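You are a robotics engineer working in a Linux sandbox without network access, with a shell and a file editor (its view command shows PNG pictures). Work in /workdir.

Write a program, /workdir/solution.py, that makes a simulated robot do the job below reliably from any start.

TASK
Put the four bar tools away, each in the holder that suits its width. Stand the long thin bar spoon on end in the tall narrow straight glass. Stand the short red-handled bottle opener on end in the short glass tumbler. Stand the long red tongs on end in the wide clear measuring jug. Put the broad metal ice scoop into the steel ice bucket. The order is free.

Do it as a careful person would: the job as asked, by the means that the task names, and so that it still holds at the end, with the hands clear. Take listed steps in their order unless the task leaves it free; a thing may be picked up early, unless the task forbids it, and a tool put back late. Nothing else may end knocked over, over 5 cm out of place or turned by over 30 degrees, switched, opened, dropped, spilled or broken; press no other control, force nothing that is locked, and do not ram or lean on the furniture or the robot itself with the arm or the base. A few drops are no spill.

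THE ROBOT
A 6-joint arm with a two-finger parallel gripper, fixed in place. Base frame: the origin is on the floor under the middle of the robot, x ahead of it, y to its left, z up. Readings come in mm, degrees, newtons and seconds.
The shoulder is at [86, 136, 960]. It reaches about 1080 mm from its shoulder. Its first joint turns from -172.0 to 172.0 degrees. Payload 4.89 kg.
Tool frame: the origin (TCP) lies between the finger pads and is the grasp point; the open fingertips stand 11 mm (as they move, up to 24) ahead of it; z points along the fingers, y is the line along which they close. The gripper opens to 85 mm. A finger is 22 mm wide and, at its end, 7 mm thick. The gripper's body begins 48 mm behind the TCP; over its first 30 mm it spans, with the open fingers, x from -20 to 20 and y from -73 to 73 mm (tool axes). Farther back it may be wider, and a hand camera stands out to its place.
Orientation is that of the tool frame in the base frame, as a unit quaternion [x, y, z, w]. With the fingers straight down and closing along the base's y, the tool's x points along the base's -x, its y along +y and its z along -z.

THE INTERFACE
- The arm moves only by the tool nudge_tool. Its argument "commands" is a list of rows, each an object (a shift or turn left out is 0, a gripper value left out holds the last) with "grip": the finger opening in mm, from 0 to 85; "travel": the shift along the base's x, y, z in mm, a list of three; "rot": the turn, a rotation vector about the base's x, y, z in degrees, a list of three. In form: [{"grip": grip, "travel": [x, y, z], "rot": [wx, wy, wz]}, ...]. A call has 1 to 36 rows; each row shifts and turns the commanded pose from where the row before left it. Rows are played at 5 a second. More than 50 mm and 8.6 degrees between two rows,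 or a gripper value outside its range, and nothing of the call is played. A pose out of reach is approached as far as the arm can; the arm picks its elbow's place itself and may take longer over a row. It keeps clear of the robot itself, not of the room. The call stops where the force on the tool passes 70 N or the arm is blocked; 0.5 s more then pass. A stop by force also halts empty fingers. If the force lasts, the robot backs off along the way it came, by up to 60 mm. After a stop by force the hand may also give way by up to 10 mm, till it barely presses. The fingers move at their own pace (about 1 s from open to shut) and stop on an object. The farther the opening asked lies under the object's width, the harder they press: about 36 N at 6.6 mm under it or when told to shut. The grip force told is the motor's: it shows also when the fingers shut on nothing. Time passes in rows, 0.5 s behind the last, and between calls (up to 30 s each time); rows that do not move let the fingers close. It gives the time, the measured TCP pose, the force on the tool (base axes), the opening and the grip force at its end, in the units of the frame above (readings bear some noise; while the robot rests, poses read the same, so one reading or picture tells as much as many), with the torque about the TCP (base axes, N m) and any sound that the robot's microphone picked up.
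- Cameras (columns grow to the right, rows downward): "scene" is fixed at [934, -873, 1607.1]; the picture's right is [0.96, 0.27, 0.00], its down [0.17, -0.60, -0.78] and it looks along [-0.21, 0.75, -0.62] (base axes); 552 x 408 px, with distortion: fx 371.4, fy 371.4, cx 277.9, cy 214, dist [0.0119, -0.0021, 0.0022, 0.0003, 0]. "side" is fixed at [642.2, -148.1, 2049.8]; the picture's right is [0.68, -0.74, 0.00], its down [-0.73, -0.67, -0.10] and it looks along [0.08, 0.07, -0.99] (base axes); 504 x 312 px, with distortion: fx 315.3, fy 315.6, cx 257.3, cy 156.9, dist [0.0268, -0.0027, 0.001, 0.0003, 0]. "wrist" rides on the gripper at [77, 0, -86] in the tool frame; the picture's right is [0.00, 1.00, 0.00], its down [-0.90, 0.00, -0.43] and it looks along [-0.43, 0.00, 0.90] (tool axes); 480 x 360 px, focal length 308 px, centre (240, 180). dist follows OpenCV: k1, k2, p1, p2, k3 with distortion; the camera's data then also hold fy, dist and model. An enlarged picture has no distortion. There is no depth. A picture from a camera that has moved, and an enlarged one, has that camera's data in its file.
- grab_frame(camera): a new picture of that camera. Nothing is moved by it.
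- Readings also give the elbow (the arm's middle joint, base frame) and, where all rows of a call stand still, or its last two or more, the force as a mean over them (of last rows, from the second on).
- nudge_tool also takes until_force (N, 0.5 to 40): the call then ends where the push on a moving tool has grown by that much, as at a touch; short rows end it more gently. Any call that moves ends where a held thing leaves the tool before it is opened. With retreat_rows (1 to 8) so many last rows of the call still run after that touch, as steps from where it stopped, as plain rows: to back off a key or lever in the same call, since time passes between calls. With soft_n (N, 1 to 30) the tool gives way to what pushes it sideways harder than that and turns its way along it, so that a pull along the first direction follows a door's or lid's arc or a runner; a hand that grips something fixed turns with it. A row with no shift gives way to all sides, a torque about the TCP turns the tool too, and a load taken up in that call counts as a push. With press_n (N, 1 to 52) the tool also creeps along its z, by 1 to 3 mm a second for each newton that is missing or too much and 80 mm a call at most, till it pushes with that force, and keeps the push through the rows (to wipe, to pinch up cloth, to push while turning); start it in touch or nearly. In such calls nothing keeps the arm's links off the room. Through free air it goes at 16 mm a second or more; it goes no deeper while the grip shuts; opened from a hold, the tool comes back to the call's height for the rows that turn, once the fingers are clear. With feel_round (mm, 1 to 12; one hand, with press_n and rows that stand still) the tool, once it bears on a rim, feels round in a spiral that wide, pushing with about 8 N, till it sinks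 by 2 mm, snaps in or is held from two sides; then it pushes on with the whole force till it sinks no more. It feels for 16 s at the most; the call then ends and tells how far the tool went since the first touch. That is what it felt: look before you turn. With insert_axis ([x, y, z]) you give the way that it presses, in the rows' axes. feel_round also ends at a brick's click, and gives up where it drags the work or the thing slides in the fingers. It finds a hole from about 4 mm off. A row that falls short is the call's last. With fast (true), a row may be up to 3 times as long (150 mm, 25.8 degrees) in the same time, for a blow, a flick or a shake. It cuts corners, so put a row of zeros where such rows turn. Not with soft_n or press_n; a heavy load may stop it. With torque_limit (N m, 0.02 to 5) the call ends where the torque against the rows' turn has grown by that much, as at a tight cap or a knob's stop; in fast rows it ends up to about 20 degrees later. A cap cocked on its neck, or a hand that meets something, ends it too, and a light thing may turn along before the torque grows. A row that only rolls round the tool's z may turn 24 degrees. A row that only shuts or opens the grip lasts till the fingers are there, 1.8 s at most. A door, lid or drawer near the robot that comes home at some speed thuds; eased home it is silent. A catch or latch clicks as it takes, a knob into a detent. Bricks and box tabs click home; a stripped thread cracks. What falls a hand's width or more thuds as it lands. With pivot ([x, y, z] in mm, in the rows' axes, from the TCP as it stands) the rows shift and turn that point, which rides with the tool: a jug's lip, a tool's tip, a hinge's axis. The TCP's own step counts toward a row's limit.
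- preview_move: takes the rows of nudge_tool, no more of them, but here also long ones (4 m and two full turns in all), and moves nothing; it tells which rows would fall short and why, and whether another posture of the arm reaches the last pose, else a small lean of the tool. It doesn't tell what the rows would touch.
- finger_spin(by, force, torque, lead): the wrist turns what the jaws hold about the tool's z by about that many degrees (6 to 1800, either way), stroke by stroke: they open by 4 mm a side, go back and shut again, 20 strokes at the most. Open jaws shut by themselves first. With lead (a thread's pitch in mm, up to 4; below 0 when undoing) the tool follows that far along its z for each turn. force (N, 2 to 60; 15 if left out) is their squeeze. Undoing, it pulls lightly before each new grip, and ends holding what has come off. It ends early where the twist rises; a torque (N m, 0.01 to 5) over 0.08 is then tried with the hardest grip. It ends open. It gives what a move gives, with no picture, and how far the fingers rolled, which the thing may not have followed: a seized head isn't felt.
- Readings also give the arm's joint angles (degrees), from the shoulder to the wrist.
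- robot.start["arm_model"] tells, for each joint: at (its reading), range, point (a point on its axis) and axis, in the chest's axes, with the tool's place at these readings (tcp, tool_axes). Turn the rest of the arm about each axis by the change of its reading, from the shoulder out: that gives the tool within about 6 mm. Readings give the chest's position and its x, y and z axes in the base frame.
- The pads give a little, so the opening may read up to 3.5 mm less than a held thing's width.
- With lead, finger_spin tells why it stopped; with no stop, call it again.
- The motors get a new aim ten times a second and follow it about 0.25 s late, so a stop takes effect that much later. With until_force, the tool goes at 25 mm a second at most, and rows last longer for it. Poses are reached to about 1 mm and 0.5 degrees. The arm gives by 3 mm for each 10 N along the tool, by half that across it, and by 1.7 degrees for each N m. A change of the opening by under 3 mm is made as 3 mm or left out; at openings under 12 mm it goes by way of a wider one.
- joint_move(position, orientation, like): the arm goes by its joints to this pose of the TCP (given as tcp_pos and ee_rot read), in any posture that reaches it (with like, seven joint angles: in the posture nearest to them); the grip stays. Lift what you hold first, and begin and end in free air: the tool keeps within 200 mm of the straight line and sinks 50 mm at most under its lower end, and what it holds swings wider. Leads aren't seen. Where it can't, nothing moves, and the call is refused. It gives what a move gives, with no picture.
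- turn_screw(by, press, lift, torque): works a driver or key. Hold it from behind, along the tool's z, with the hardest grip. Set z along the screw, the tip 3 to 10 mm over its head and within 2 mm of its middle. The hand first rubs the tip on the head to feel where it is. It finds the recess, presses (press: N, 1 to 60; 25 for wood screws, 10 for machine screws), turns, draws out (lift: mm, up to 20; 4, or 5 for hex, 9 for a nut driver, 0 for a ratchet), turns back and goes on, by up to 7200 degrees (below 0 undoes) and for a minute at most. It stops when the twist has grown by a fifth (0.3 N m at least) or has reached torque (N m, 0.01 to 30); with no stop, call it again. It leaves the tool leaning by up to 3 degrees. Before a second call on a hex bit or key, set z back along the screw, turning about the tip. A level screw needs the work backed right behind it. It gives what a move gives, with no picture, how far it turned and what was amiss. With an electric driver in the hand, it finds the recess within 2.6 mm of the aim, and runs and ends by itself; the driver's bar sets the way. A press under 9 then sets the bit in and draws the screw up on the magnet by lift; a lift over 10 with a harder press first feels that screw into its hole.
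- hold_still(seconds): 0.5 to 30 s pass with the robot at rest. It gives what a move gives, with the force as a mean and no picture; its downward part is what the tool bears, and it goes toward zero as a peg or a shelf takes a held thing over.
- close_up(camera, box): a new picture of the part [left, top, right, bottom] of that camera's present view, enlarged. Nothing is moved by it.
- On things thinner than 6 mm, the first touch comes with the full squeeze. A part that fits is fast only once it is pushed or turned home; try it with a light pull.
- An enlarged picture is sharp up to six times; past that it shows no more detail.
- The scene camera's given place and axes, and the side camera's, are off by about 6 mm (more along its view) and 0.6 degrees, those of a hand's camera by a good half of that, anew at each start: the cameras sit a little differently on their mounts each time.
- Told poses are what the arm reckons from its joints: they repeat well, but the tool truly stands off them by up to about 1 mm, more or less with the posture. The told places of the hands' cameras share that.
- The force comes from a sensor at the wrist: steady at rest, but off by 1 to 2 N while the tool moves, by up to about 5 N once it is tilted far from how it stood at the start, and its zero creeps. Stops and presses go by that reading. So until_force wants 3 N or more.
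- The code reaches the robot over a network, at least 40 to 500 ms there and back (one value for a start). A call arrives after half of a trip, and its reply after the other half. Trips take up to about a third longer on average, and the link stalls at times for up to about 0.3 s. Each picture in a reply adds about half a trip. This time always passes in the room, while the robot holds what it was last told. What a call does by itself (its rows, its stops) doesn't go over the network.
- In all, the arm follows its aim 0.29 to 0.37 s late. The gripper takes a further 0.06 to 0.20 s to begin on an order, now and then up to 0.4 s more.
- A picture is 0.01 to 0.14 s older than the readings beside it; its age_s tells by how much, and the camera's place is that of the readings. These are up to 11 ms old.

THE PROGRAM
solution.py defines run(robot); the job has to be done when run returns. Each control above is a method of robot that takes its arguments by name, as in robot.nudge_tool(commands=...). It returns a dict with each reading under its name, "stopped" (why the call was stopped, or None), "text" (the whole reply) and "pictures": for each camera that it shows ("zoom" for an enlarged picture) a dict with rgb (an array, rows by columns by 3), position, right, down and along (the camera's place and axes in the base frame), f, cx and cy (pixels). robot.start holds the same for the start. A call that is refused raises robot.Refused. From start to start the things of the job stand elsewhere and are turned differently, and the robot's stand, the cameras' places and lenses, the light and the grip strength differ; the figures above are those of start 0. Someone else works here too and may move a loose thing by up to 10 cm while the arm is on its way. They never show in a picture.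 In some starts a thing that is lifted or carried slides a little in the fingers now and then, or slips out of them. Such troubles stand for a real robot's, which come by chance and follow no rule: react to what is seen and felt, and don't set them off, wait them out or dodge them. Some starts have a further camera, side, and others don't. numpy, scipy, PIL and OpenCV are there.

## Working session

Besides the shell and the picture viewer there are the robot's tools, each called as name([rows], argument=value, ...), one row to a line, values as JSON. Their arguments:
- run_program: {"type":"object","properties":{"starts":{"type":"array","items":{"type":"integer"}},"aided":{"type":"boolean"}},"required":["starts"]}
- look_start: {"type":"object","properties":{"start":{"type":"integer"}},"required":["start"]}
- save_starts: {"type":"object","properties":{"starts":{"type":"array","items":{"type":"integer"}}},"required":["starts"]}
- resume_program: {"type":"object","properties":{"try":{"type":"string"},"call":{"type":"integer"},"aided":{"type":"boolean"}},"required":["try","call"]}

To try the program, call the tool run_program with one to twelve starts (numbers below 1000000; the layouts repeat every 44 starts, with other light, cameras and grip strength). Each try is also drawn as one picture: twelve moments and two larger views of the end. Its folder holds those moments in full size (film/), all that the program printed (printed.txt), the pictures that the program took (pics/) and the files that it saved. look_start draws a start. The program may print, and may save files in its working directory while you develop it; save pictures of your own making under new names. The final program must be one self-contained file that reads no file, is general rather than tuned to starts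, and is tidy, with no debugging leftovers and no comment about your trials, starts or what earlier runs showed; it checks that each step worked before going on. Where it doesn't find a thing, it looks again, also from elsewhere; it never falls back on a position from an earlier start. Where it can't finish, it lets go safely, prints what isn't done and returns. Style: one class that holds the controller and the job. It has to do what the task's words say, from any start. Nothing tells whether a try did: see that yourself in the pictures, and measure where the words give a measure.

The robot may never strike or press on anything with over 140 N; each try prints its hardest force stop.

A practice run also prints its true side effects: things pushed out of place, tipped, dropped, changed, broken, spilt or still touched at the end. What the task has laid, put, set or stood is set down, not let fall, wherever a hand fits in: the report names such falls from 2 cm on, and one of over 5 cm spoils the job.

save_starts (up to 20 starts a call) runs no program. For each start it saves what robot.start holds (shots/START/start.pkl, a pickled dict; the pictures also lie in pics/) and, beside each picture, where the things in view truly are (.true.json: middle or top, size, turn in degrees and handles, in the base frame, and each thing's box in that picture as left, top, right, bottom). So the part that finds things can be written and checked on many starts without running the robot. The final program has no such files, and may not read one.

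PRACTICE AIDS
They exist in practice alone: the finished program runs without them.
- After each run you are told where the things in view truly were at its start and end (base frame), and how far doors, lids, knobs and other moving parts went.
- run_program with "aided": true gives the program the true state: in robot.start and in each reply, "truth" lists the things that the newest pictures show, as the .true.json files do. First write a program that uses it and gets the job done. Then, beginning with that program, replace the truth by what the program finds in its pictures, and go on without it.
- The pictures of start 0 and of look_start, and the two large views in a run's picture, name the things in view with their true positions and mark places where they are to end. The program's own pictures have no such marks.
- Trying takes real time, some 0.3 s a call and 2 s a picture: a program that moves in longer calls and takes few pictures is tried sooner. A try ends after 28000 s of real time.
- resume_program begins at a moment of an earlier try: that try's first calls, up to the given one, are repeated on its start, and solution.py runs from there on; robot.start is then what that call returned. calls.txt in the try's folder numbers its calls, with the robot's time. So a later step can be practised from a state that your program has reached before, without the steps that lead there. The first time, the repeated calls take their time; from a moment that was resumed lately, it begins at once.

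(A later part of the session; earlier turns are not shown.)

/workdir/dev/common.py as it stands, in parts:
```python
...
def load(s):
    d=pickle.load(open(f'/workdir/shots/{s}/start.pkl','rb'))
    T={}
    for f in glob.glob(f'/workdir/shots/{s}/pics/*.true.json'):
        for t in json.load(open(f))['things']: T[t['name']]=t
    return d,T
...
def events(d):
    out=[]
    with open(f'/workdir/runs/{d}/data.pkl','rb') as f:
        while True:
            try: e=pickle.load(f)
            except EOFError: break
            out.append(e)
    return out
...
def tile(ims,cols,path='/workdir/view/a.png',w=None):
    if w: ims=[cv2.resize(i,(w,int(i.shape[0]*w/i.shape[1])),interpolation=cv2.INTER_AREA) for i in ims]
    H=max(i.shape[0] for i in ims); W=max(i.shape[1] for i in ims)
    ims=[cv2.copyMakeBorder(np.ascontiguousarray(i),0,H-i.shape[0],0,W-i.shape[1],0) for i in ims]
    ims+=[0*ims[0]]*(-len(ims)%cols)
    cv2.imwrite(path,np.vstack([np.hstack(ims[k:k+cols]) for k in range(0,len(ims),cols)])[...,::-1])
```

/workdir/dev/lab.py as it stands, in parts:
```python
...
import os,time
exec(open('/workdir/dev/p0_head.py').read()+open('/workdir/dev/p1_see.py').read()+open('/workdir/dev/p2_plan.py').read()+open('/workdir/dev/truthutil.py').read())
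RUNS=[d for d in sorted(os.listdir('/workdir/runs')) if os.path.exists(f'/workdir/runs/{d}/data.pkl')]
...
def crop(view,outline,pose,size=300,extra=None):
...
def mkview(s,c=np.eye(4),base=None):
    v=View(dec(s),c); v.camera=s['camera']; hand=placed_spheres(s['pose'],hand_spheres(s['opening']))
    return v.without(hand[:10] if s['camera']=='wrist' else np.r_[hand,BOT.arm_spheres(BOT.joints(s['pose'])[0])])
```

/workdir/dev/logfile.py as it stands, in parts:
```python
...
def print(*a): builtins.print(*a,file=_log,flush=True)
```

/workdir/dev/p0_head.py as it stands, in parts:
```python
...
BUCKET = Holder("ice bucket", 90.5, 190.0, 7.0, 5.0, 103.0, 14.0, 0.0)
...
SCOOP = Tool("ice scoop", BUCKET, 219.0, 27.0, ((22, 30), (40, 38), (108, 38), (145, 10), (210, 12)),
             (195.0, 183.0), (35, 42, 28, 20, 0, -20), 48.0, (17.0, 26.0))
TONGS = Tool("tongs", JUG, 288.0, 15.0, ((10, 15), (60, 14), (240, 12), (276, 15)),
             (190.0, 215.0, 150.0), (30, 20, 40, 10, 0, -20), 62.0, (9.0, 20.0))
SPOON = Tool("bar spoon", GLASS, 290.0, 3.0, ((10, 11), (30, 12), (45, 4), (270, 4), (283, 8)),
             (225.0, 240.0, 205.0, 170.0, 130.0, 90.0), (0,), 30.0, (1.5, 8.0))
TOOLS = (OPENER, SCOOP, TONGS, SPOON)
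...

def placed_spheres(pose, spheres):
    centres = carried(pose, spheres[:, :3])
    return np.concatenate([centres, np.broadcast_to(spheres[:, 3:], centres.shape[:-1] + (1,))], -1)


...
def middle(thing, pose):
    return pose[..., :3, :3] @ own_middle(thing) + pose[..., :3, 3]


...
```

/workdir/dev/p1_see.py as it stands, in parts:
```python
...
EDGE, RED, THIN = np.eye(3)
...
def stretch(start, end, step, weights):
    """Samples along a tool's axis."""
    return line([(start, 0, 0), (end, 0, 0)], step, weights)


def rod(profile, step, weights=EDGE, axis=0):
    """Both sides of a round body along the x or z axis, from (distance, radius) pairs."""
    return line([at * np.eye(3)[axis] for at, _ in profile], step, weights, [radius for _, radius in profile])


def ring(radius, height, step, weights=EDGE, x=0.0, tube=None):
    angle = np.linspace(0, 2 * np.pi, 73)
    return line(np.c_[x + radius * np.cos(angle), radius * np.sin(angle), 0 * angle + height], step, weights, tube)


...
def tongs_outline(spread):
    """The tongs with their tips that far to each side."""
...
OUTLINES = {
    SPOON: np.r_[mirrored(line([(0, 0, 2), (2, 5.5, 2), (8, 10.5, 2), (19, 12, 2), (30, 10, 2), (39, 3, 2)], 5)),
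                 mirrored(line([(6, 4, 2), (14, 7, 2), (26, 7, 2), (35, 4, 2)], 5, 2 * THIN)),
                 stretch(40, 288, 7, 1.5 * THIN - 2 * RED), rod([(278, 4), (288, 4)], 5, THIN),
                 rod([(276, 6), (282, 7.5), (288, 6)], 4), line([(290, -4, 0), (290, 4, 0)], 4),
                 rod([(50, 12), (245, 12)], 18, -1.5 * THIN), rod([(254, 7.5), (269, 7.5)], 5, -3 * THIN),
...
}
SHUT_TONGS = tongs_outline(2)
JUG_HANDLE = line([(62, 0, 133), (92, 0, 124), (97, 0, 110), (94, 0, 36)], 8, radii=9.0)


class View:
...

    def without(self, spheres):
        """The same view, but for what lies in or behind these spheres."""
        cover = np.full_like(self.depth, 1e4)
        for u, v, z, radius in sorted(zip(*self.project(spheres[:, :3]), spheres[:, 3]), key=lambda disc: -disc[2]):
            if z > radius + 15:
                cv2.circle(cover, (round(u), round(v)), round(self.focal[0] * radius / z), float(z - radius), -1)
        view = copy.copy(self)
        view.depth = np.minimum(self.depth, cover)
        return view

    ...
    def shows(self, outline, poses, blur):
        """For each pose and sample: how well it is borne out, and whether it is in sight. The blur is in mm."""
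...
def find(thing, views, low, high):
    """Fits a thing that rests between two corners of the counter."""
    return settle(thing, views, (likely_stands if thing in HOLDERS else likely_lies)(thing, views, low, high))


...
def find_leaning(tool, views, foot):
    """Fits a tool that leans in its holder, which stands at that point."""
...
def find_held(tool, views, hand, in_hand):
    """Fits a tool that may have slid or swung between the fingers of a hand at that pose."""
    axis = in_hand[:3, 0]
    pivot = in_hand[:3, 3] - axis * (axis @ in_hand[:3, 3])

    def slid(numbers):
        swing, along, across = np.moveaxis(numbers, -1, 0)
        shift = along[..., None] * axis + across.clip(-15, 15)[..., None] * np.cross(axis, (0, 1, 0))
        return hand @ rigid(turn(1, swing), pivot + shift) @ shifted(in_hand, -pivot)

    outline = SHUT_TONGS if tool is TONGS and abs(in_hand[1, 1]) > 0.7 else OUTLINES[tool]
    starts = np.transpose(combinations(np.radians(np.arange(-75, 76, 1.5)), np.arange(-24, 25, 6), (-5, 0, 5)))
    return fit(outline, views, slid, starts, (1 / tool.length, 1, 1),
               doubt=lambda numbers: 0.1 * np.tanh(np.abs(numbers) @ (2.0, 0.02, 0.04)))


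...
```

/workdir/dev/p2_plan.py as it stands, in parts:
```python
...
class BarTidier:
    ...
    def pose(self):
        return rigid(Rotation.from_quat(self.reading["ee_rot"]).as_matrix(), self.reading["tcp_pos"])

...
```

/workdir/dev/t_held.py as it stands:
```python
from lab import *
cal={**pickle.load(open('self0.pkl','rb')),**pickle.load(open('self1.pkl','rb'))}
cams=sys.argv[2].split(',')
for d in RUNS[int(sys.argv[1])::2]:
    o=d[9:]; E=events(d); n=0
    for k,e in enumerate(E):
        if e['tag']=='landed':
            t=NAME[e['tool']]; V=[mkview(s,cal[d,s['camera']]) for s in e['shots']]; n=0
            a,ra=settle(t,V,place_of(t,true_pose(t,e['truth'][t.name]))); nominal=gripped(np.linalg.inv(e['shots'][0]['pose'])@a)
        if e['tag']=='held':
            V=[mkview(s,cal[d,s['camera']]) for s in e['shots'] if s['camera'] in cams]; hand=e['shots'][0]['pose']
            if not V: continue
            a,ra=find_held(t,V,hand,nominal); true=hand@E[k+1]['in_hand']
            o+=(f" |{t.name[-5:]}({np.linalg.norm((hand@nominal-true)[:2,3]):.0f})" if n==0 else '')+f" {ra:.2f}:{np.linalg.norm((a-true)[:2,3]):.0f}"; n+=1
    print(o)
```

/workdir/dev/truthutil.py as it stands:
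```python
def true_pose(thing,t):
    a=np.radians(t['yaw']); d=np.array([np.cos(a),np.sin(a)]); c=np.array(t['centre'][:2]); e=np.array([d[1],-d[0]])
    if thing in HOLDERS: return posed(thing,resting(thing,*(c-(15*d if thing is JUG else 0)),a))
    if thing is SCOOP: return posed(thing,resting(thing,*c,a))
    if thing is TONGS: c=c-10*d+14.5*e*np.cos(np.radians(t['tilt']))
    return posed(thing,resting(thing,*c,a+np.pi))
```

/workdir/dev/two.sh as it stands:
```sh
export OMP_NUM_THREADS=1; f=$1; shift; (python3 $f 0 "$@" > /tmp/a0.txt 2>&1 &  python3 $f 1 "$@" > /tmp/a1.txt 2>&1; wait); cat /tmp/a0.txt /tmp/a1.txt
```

View /workdir/view/a.png

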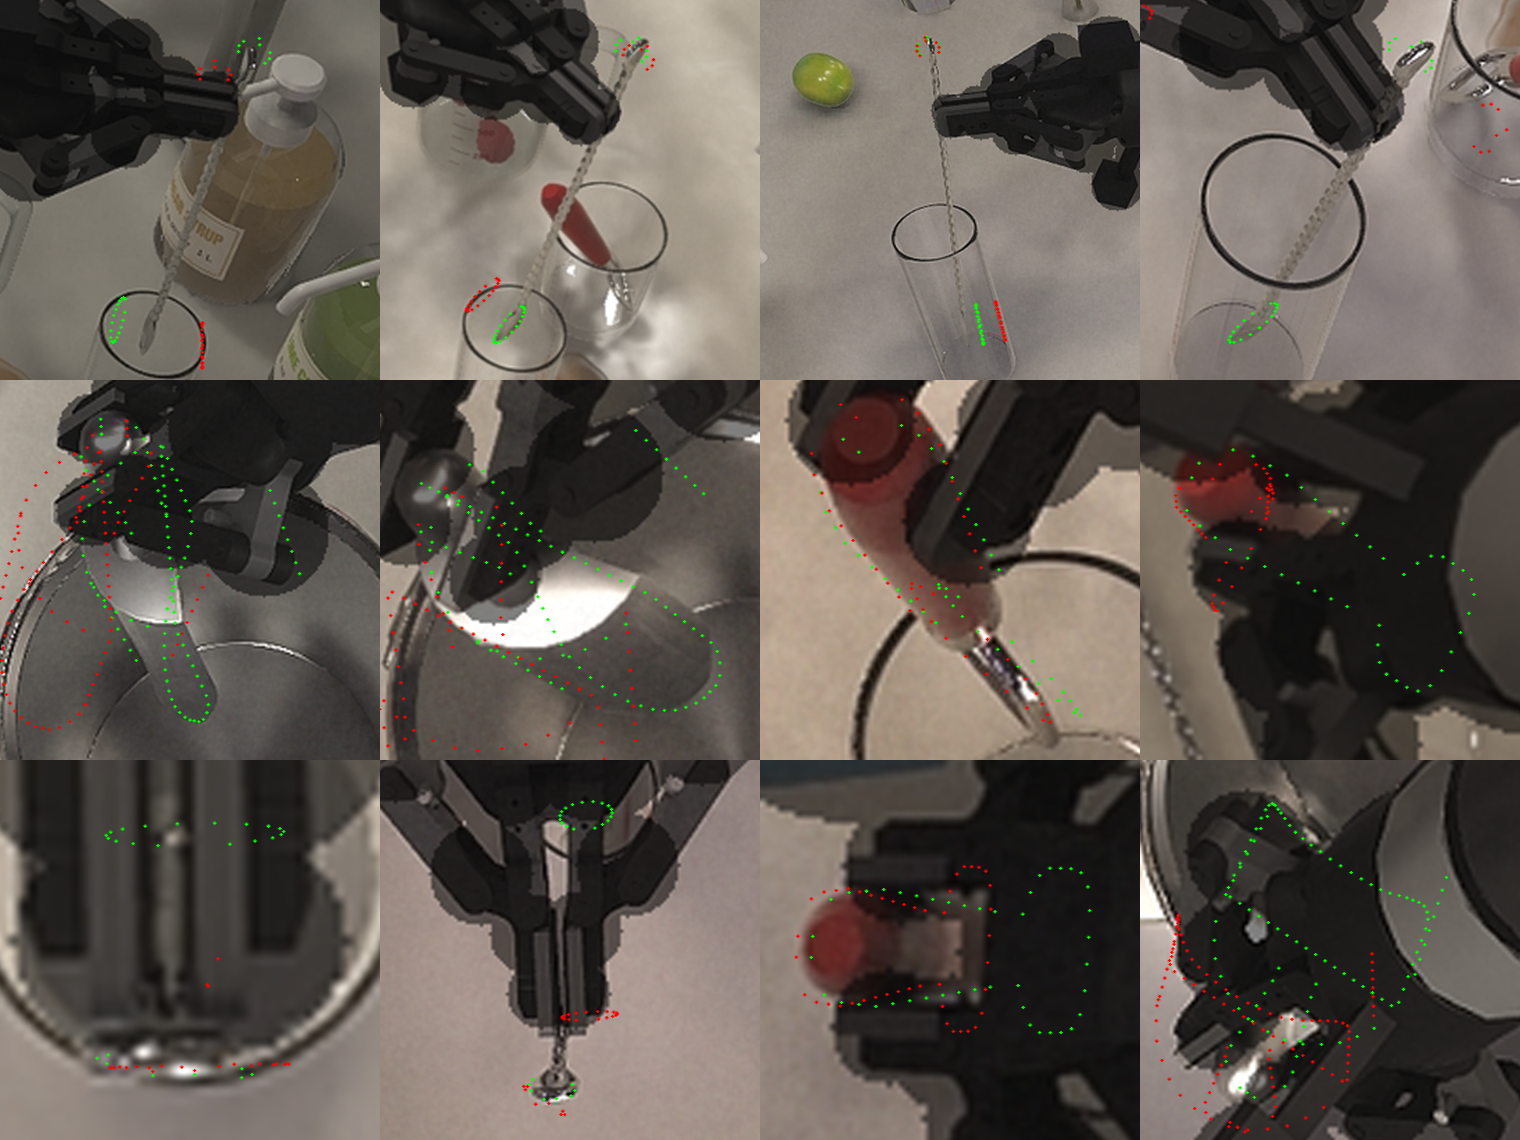

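```bash
cd /workdir/dev; python3 - <<'E'
s=open('p1_see.py').read()
s=s.replace('''SHUT_TONGS = tongs_outline(2)
''','''SHUT_TONGS = tongs_outline(2)
UPRIGHT_SPOON = np.r_[stretch(0, 290, 5, THIN + EDGE - RED), rod([(50, 10), (265, 10)], 10, -0.5 * (THIN + EDGE)),
                      stretch(-20, -4, 4, -THIN - EDGE), stretch(294, 310, 4, -THIN - EDGE)]
''')
s=s.replace('''    def without(self, spheres):
        """The same view, but for what lies in or behind these spheres."""''','''    def without(self, spheres, ahead=0.0):
        """The same view, but for what lies in or behind these spheres, or up to that far ahead of them."""''')
s=s.replace("float(z - radius), -1)","float(z - radius - ahead), -1)")
s=s.replace('''    outline = SHUT_TONGS if tool is TONGS and abs(in_hand[1, 1]) > 0.7 else OUTLINES[tool]
''','''    outline = SHUT_TONGS if tool is TONGS and abs(in_hand[1, 1]) > 0.7 else UPRIGHT_SPOON if tool is SPOON else OUTLINES[tool]
''')
open('p1_see.py','w').write(s)
s=open('p0_head.py').read()
s=s.replace('''def placed_spheres(''','''def rim_spheres(holder):
    angle = np.linspace(0, 2 * np.pi, 60)
    return np.stack(np.broadcast_arrays(holder.radius * np.cos(angle), holder.radius * np.sin(angle),
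                                        holder.height - holder.wall, 3 * holder.wall), 1)


def placed_spheres(''')
open('p0_head.py','w').write(s)
s=open('t_held.py').read()
s=s.replace("            if not V: continue\n","            if not V: continue\n            V=[v.without(placed_spheres(cal[d][t.holder.name],rim_spheres(t.holder)),400) for v in V]\n")
open('t_held.py','w').write(s)
E
sh two.sh t_held.py scene
```

```text
10 |pener(2) 0.43:12 0.44:3 0.39:7 |scoop(2) 0.22:1 0.23:0 0.25:2 |tongs(1) 0.45:3 0.44:1 0.35:1 |spoon(2) 0.39:5 0.31:6 0.24:4
1 |pener(1) 0.39:5 0.29:13 0.30:6 |scoop(2) 0.29:5 0.29:9 0.11:14 |tongs(1) 0.49:0 0.51:1 0.45:1 |spoon(1) 0.32:5 0.29:8 0.22:140
12 |pener(1) 0.45:5 0.43:3 0.39:6 |scoop(4) 0.20:4 0.17:3 0.18:5 |tongs(93) 0.39:3 0.44:2 0.37:1 |spoon(9) 0.36:2 0.35:2 0.32:2
15 |pener(1) 0.43:3 0.45:5 0.42:2 |scoop(11) 0.24:1 0.28:2 0.30:7 |tongs(8) 0.40:1 0.42:1 0.39:1 |spoon(3) 0.31:5 0.30:4 0.30:3
2 |pener(7) 0.41:4 0.41:5 0.39:6 |scoop(3) 0.16:2 0.22:3 0.13:5 |tongs(12) 0.47:4 0.52:0 0.43:1 |spoon(4) 0.30:2 0.28:1 0.26:4
4 |pener(1) 0.28:5 0.26:7 0.22:8 |scoop(1) 0.25:1 0.26:1 0.19:8 |tongs(1) 0.49:1 0.54:1 0.50:1 |spoon(3) 0.22:2 0.22:4 0.24:3
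7 |scoop(4) 0.27:3 0.24:3 0.14:9 |spoon(22) 0.25:5 0.17:7 0.29:4 |pener(1) 0.25:4 0.21:6 0.21:30
23 |pener(1) 0.36:4 0.32:3 0.24:1 |scoop(2) 0.15:5 0.08:19 0.09:7 |tongs(22) 0.42:0 0.43:3 0.33:2 |spoon(13) 0.36:2 0.34:5 0.31:2
11 |pener(1) 0.30:5 0.31:3 0.29:2 |scoop(4) 0.14:2 0.15:3 0.09:1 |tongs(2) 0.46:1 0.45:2 0.30:1 |spoon(5) 0.27:1 0.27:2 0.22:6
13 |pener(3) 0.40:5 0.31:9 0.32:10 |scoop(3) 0.27:15 0.33:4 0.18:7 |tongs(2) 0.50:1 0.53:1 0.46:0 |spoon(2) 0.25:1 0.21:1 0.19:5
18 |pener(1) 0.36:1 0.30:2 0.25:2 |scoop(3) 0.20:2 0.17:4 0.09:3 |tongs(1) 0.49:3 0.50:2 0.42:1 |spoon(2) 0.31:1 0.26:2 0.28:5
3 |pener(3) 0.45:4 0.40:2 0.39:4 |scoop(2) 0.19:2 0.22:2 0.19:3 |tongs(3) 0.46:4 0.47:2 0.39:3 |spoon(11) 0.24:6 0.24:5 0.26:2
6 |pener(3) 0.31:11 0.24:10 0.25:2 |scoop(2) 0.19:5 0.19:1 0.09:3 |tongs(1) 0.44:2 0.49:2 0.44:1 |spoon(6) 0.40:9 0.37:9 0.28:6
9 |pener(1) 0.42:6 0.37:5 0.39:3 |scoop(3) 0.28:20 0.34:2 0.19:0 |tongs(0) 0.44:1 0.48:2 0.38:0 |spoon(1) 0.23:4 0.29:1 0.30:1
```

```bash
cd /workdir/dev; cat > t_lean.py <<'E'
from lab import *
cal={**pickle.load(open('self0.pkl','rb')),**pickle.load(open('self1.pkl','rb'))}
low,high=(290,-900),(1130,580)
for d in RUNS[int(sys.argv[1])::2]:
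    E=events(d); S=[e for e in E if e['tag']=='survey']; o=d[9:]
    for t in TOOLS:
        o+=f' |{t.name[-5:]}'; H=cal[d][t.holder.name]; rim=placed_spheres(H,rim_spheres(t.holder))
        A=[e for e in E if e['tag']=='after' and e['tool']==t.name]; B=[e for e in E if e['tag']=='held' and e['tool']==t.name]
        for e in (S[0],S[-1],B and B[0],A and A[0]):
            if not e: o+=' -'; continue
            V=[mkview(s,cal[d,s['camera']]).without(rim,400) for s in e['shots'] if s['camera']!='side']
            a,ra=find_leaning(t,V,H[:3,3]); o+=f' {ra:.2f}'
            if e is S[-1]: o+=f"({np.linalg.norm(middle(t,a)-e['truth'][t.name]['centre']):.0f};{find(t,[v for v in V if v.camera=='wrist'],low,high)[1]:.2f})"
    print(o)
E
sh two.sh t_lean.py
```

```text
10 |pener 0.14 0.60(4;0.25) 0.13 0.68 |scoop 0.16 0.13(68;0.27) 0.25 0.19 |tongs 0.09 0.49(17;0.26) 0.22 0.53 |spoon 0.13 0.35(5;0.25) 0.26 0.26
1 |pener 0.14 0.56(3;0.25) 0.28 0.61 |scoop 0.15 0.17(37;0.27) 0.19 0.14 |tongs 0.08 0.47(17;0.20) 0.21 0.47 |spoon 0.16 0.34(3;0.24) 0.27 0.17
12 |pener 0.16 0.54(9;0.20) 0.13 0.53 |scoop 0.14 0.16(48;0.26) 0.16 0.20 |tongs 0.11 0.05(1109;0.24) 0.19 0.18 |spoon 0.13 0.43(2;0.24) 0.23 0.35
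15 |pener 0.17 0.56(4;0.20) 0.13 0.58 |scoop 0.15 0.17(33;0.26) 0.19 0.35 |tongs 0.08 0.61(17;0.19) 0.20 0.63 |spoon 0.19 0.30(8;0.32) 0.23 0.29
2 |pener 0.14 0.51(5;0.23) 0.14 0.52 |scoop 0.17 0.21(22;0.26) 0.19 0.37 |tongs 0.06 0.38(17;0.21) 0.20 0.35 |spoon 0.13 0.30(4;0.26) 0.19 0.27
4 |pener 0.12 0.48(5;0.23) 0.22 0.60 |scoop 0.15 0.14(43;0.28) 0.14 0.14 |tongs 0.10 0.52(18;0.21) 0.18 0.49 |spoon 0.14 0.40(1;0.29) 0.18 0.29
7 |pener 0.13 0.58(3;0.34) 0.22 0.53 |scoop 0.16 0.17(27;0.23) 0.17 0.15 |tongs 0.08 0.08(165;0.65) - - |spoon 0.13 0.31(5;0.34) 0.15 0.29
23 |pener 0.15 0.55(5;0.20) 0.14 0.64 |scoop 0.11 0.19(21;0.27) 0.17 0.20 |tongs 0.08 0.49(18;0.20) 0.14 0.48 |spoon 0.16 0.43(2;0.31) 0.22 0.38
11 |pener 0.15 0.65(4;0.30) 0.16 0.57 |scoop 0.13 0.18(9;0.28) 0.19 0.41 |tongs 0.09 0.52(16;0.20) 0.24 0.48 |spoon 0.17 0.40(2;0.32) 0.18 0.30
13 |pener 0.11 0.45(11;0.19) 0.28 0.51 |scoop 0.10 0.29(7;0.25) 0.18 0.14 |tongs 0.08 0.49(19;0.21) 0.21 0.50 |spoon 0.15 0.29(3;0.31) 0.18 0.20
18 |pener 0.13 0.57(3;0.23) 0.18 0.58 |scoop 0.14 0.16(49;0.27) 0.23 0.21 |tongs 0.09 0.57(19;0.22) 0.19 0.55 |spoon 0.15 0.31(7;0.29) 0.21 0.30
3 |pener 0.11 0.54(13;0.19) 0.30 0.53 |scoop 0.13 0.16(26;0.27) 0.21 0.24 |tongs 0.10 0.52(17;0.21) 0.22 0.54 |spoon 0.13 0.40(3;0.25) 0.14 0.33
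6 |pener 0.11 0.58(2;0.28) 0.30 0.53 |scoop 0.18 0.16(36;0.21) 0.16 0.15 |tongs 0.07 0.50(18;0.19) 0.22 0.50 |spoon 0.15 0.36(4;0.28) 0.25 0.22
9 |pener 0.14 0.63(2;0.24) 0.34 0.54 |scoop 0.14 0.16(31;0.28) 0.19 0.19 |tongs 0.08 0.43(20;0.20) 0.17 0.39 |spoon 0.16 0.41(2;0.32) 0.22 0.36
```

```bash
cd /workdir/dev; cat > t.py <<'E'
from lab import *
cal={**pickle.load(open('self0.pkl','rb')),**pickle.load(open('self1.pkl','rb'))}; ims=[]; t=SCOOP
for d in RUNS[:8]:
    E=events(d); S=[e for e in E if e['tag']=='survey'][-1]; A=[e for e in E if e['tag']=='after' and e['tool']==t.name][0]; H=cal[d][t.holder.name]
    T=S['truth'][t.name]; print(d,np.round(np.array(T['centre'])-H[:3,3]),np.round(np.array(T['handles'][0])-H[:3,3]),T['tilt'],T['size'])
    V=[mkview(s,cal[d,s['camera']]) for s in S['shots'] if s['camera']=='wrist']
    V=sorted(V,key=lambda v:-v.shows(OUTLINES[BUCKET],H[None],3)[1].mean()+np.linalg.norm(v.pose[:2,3]-H[:2,3])/2000)[:1]+[mkview(s,cal[d,s['camera']]) for s in A['shots']]
    for v in V: ims.append(crop(v,ring(91,185,40),H,255) if v is not V[1] else cv2.resize(v.rgb,(255,191)))
tile(ims,6)
E
python3 t.py
```

```text
008_start10 [-37.  -8. 102.] [-65.  -9. 161.] 112 [219.0, 75.0, 41.0]
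008_start23 [-36.   4. 101.] [-63.  12. 161.] 112 [219.0, 75.0, 41.0]
009_start1 [-35.  -6. 102.] [-63.  -8. 161.] 111 [219.0, 75.0, 41.0]
009_start11 [-13. -33. 102.] [-25. -58. 161.] 112 [219.0, 75.0, 41.0]
009_start12 [-37.  -7. 102.] [-64.  -8. 161.] 111 [219.0, 75.0, 41.0]
009_start13 [ 29.  40. 112.] [ 40.  60. 174.] 66 [219.0, 75.0, 41.0]
009_start15 [-11. -33. 102.] [-25. -57. 161.] 112 [219.0, 75.0, 41.0]
009_start18 [-32.  -9. 100.] [-62. -11. 158.] 113 [219.0, 75.0, 41.0]
```

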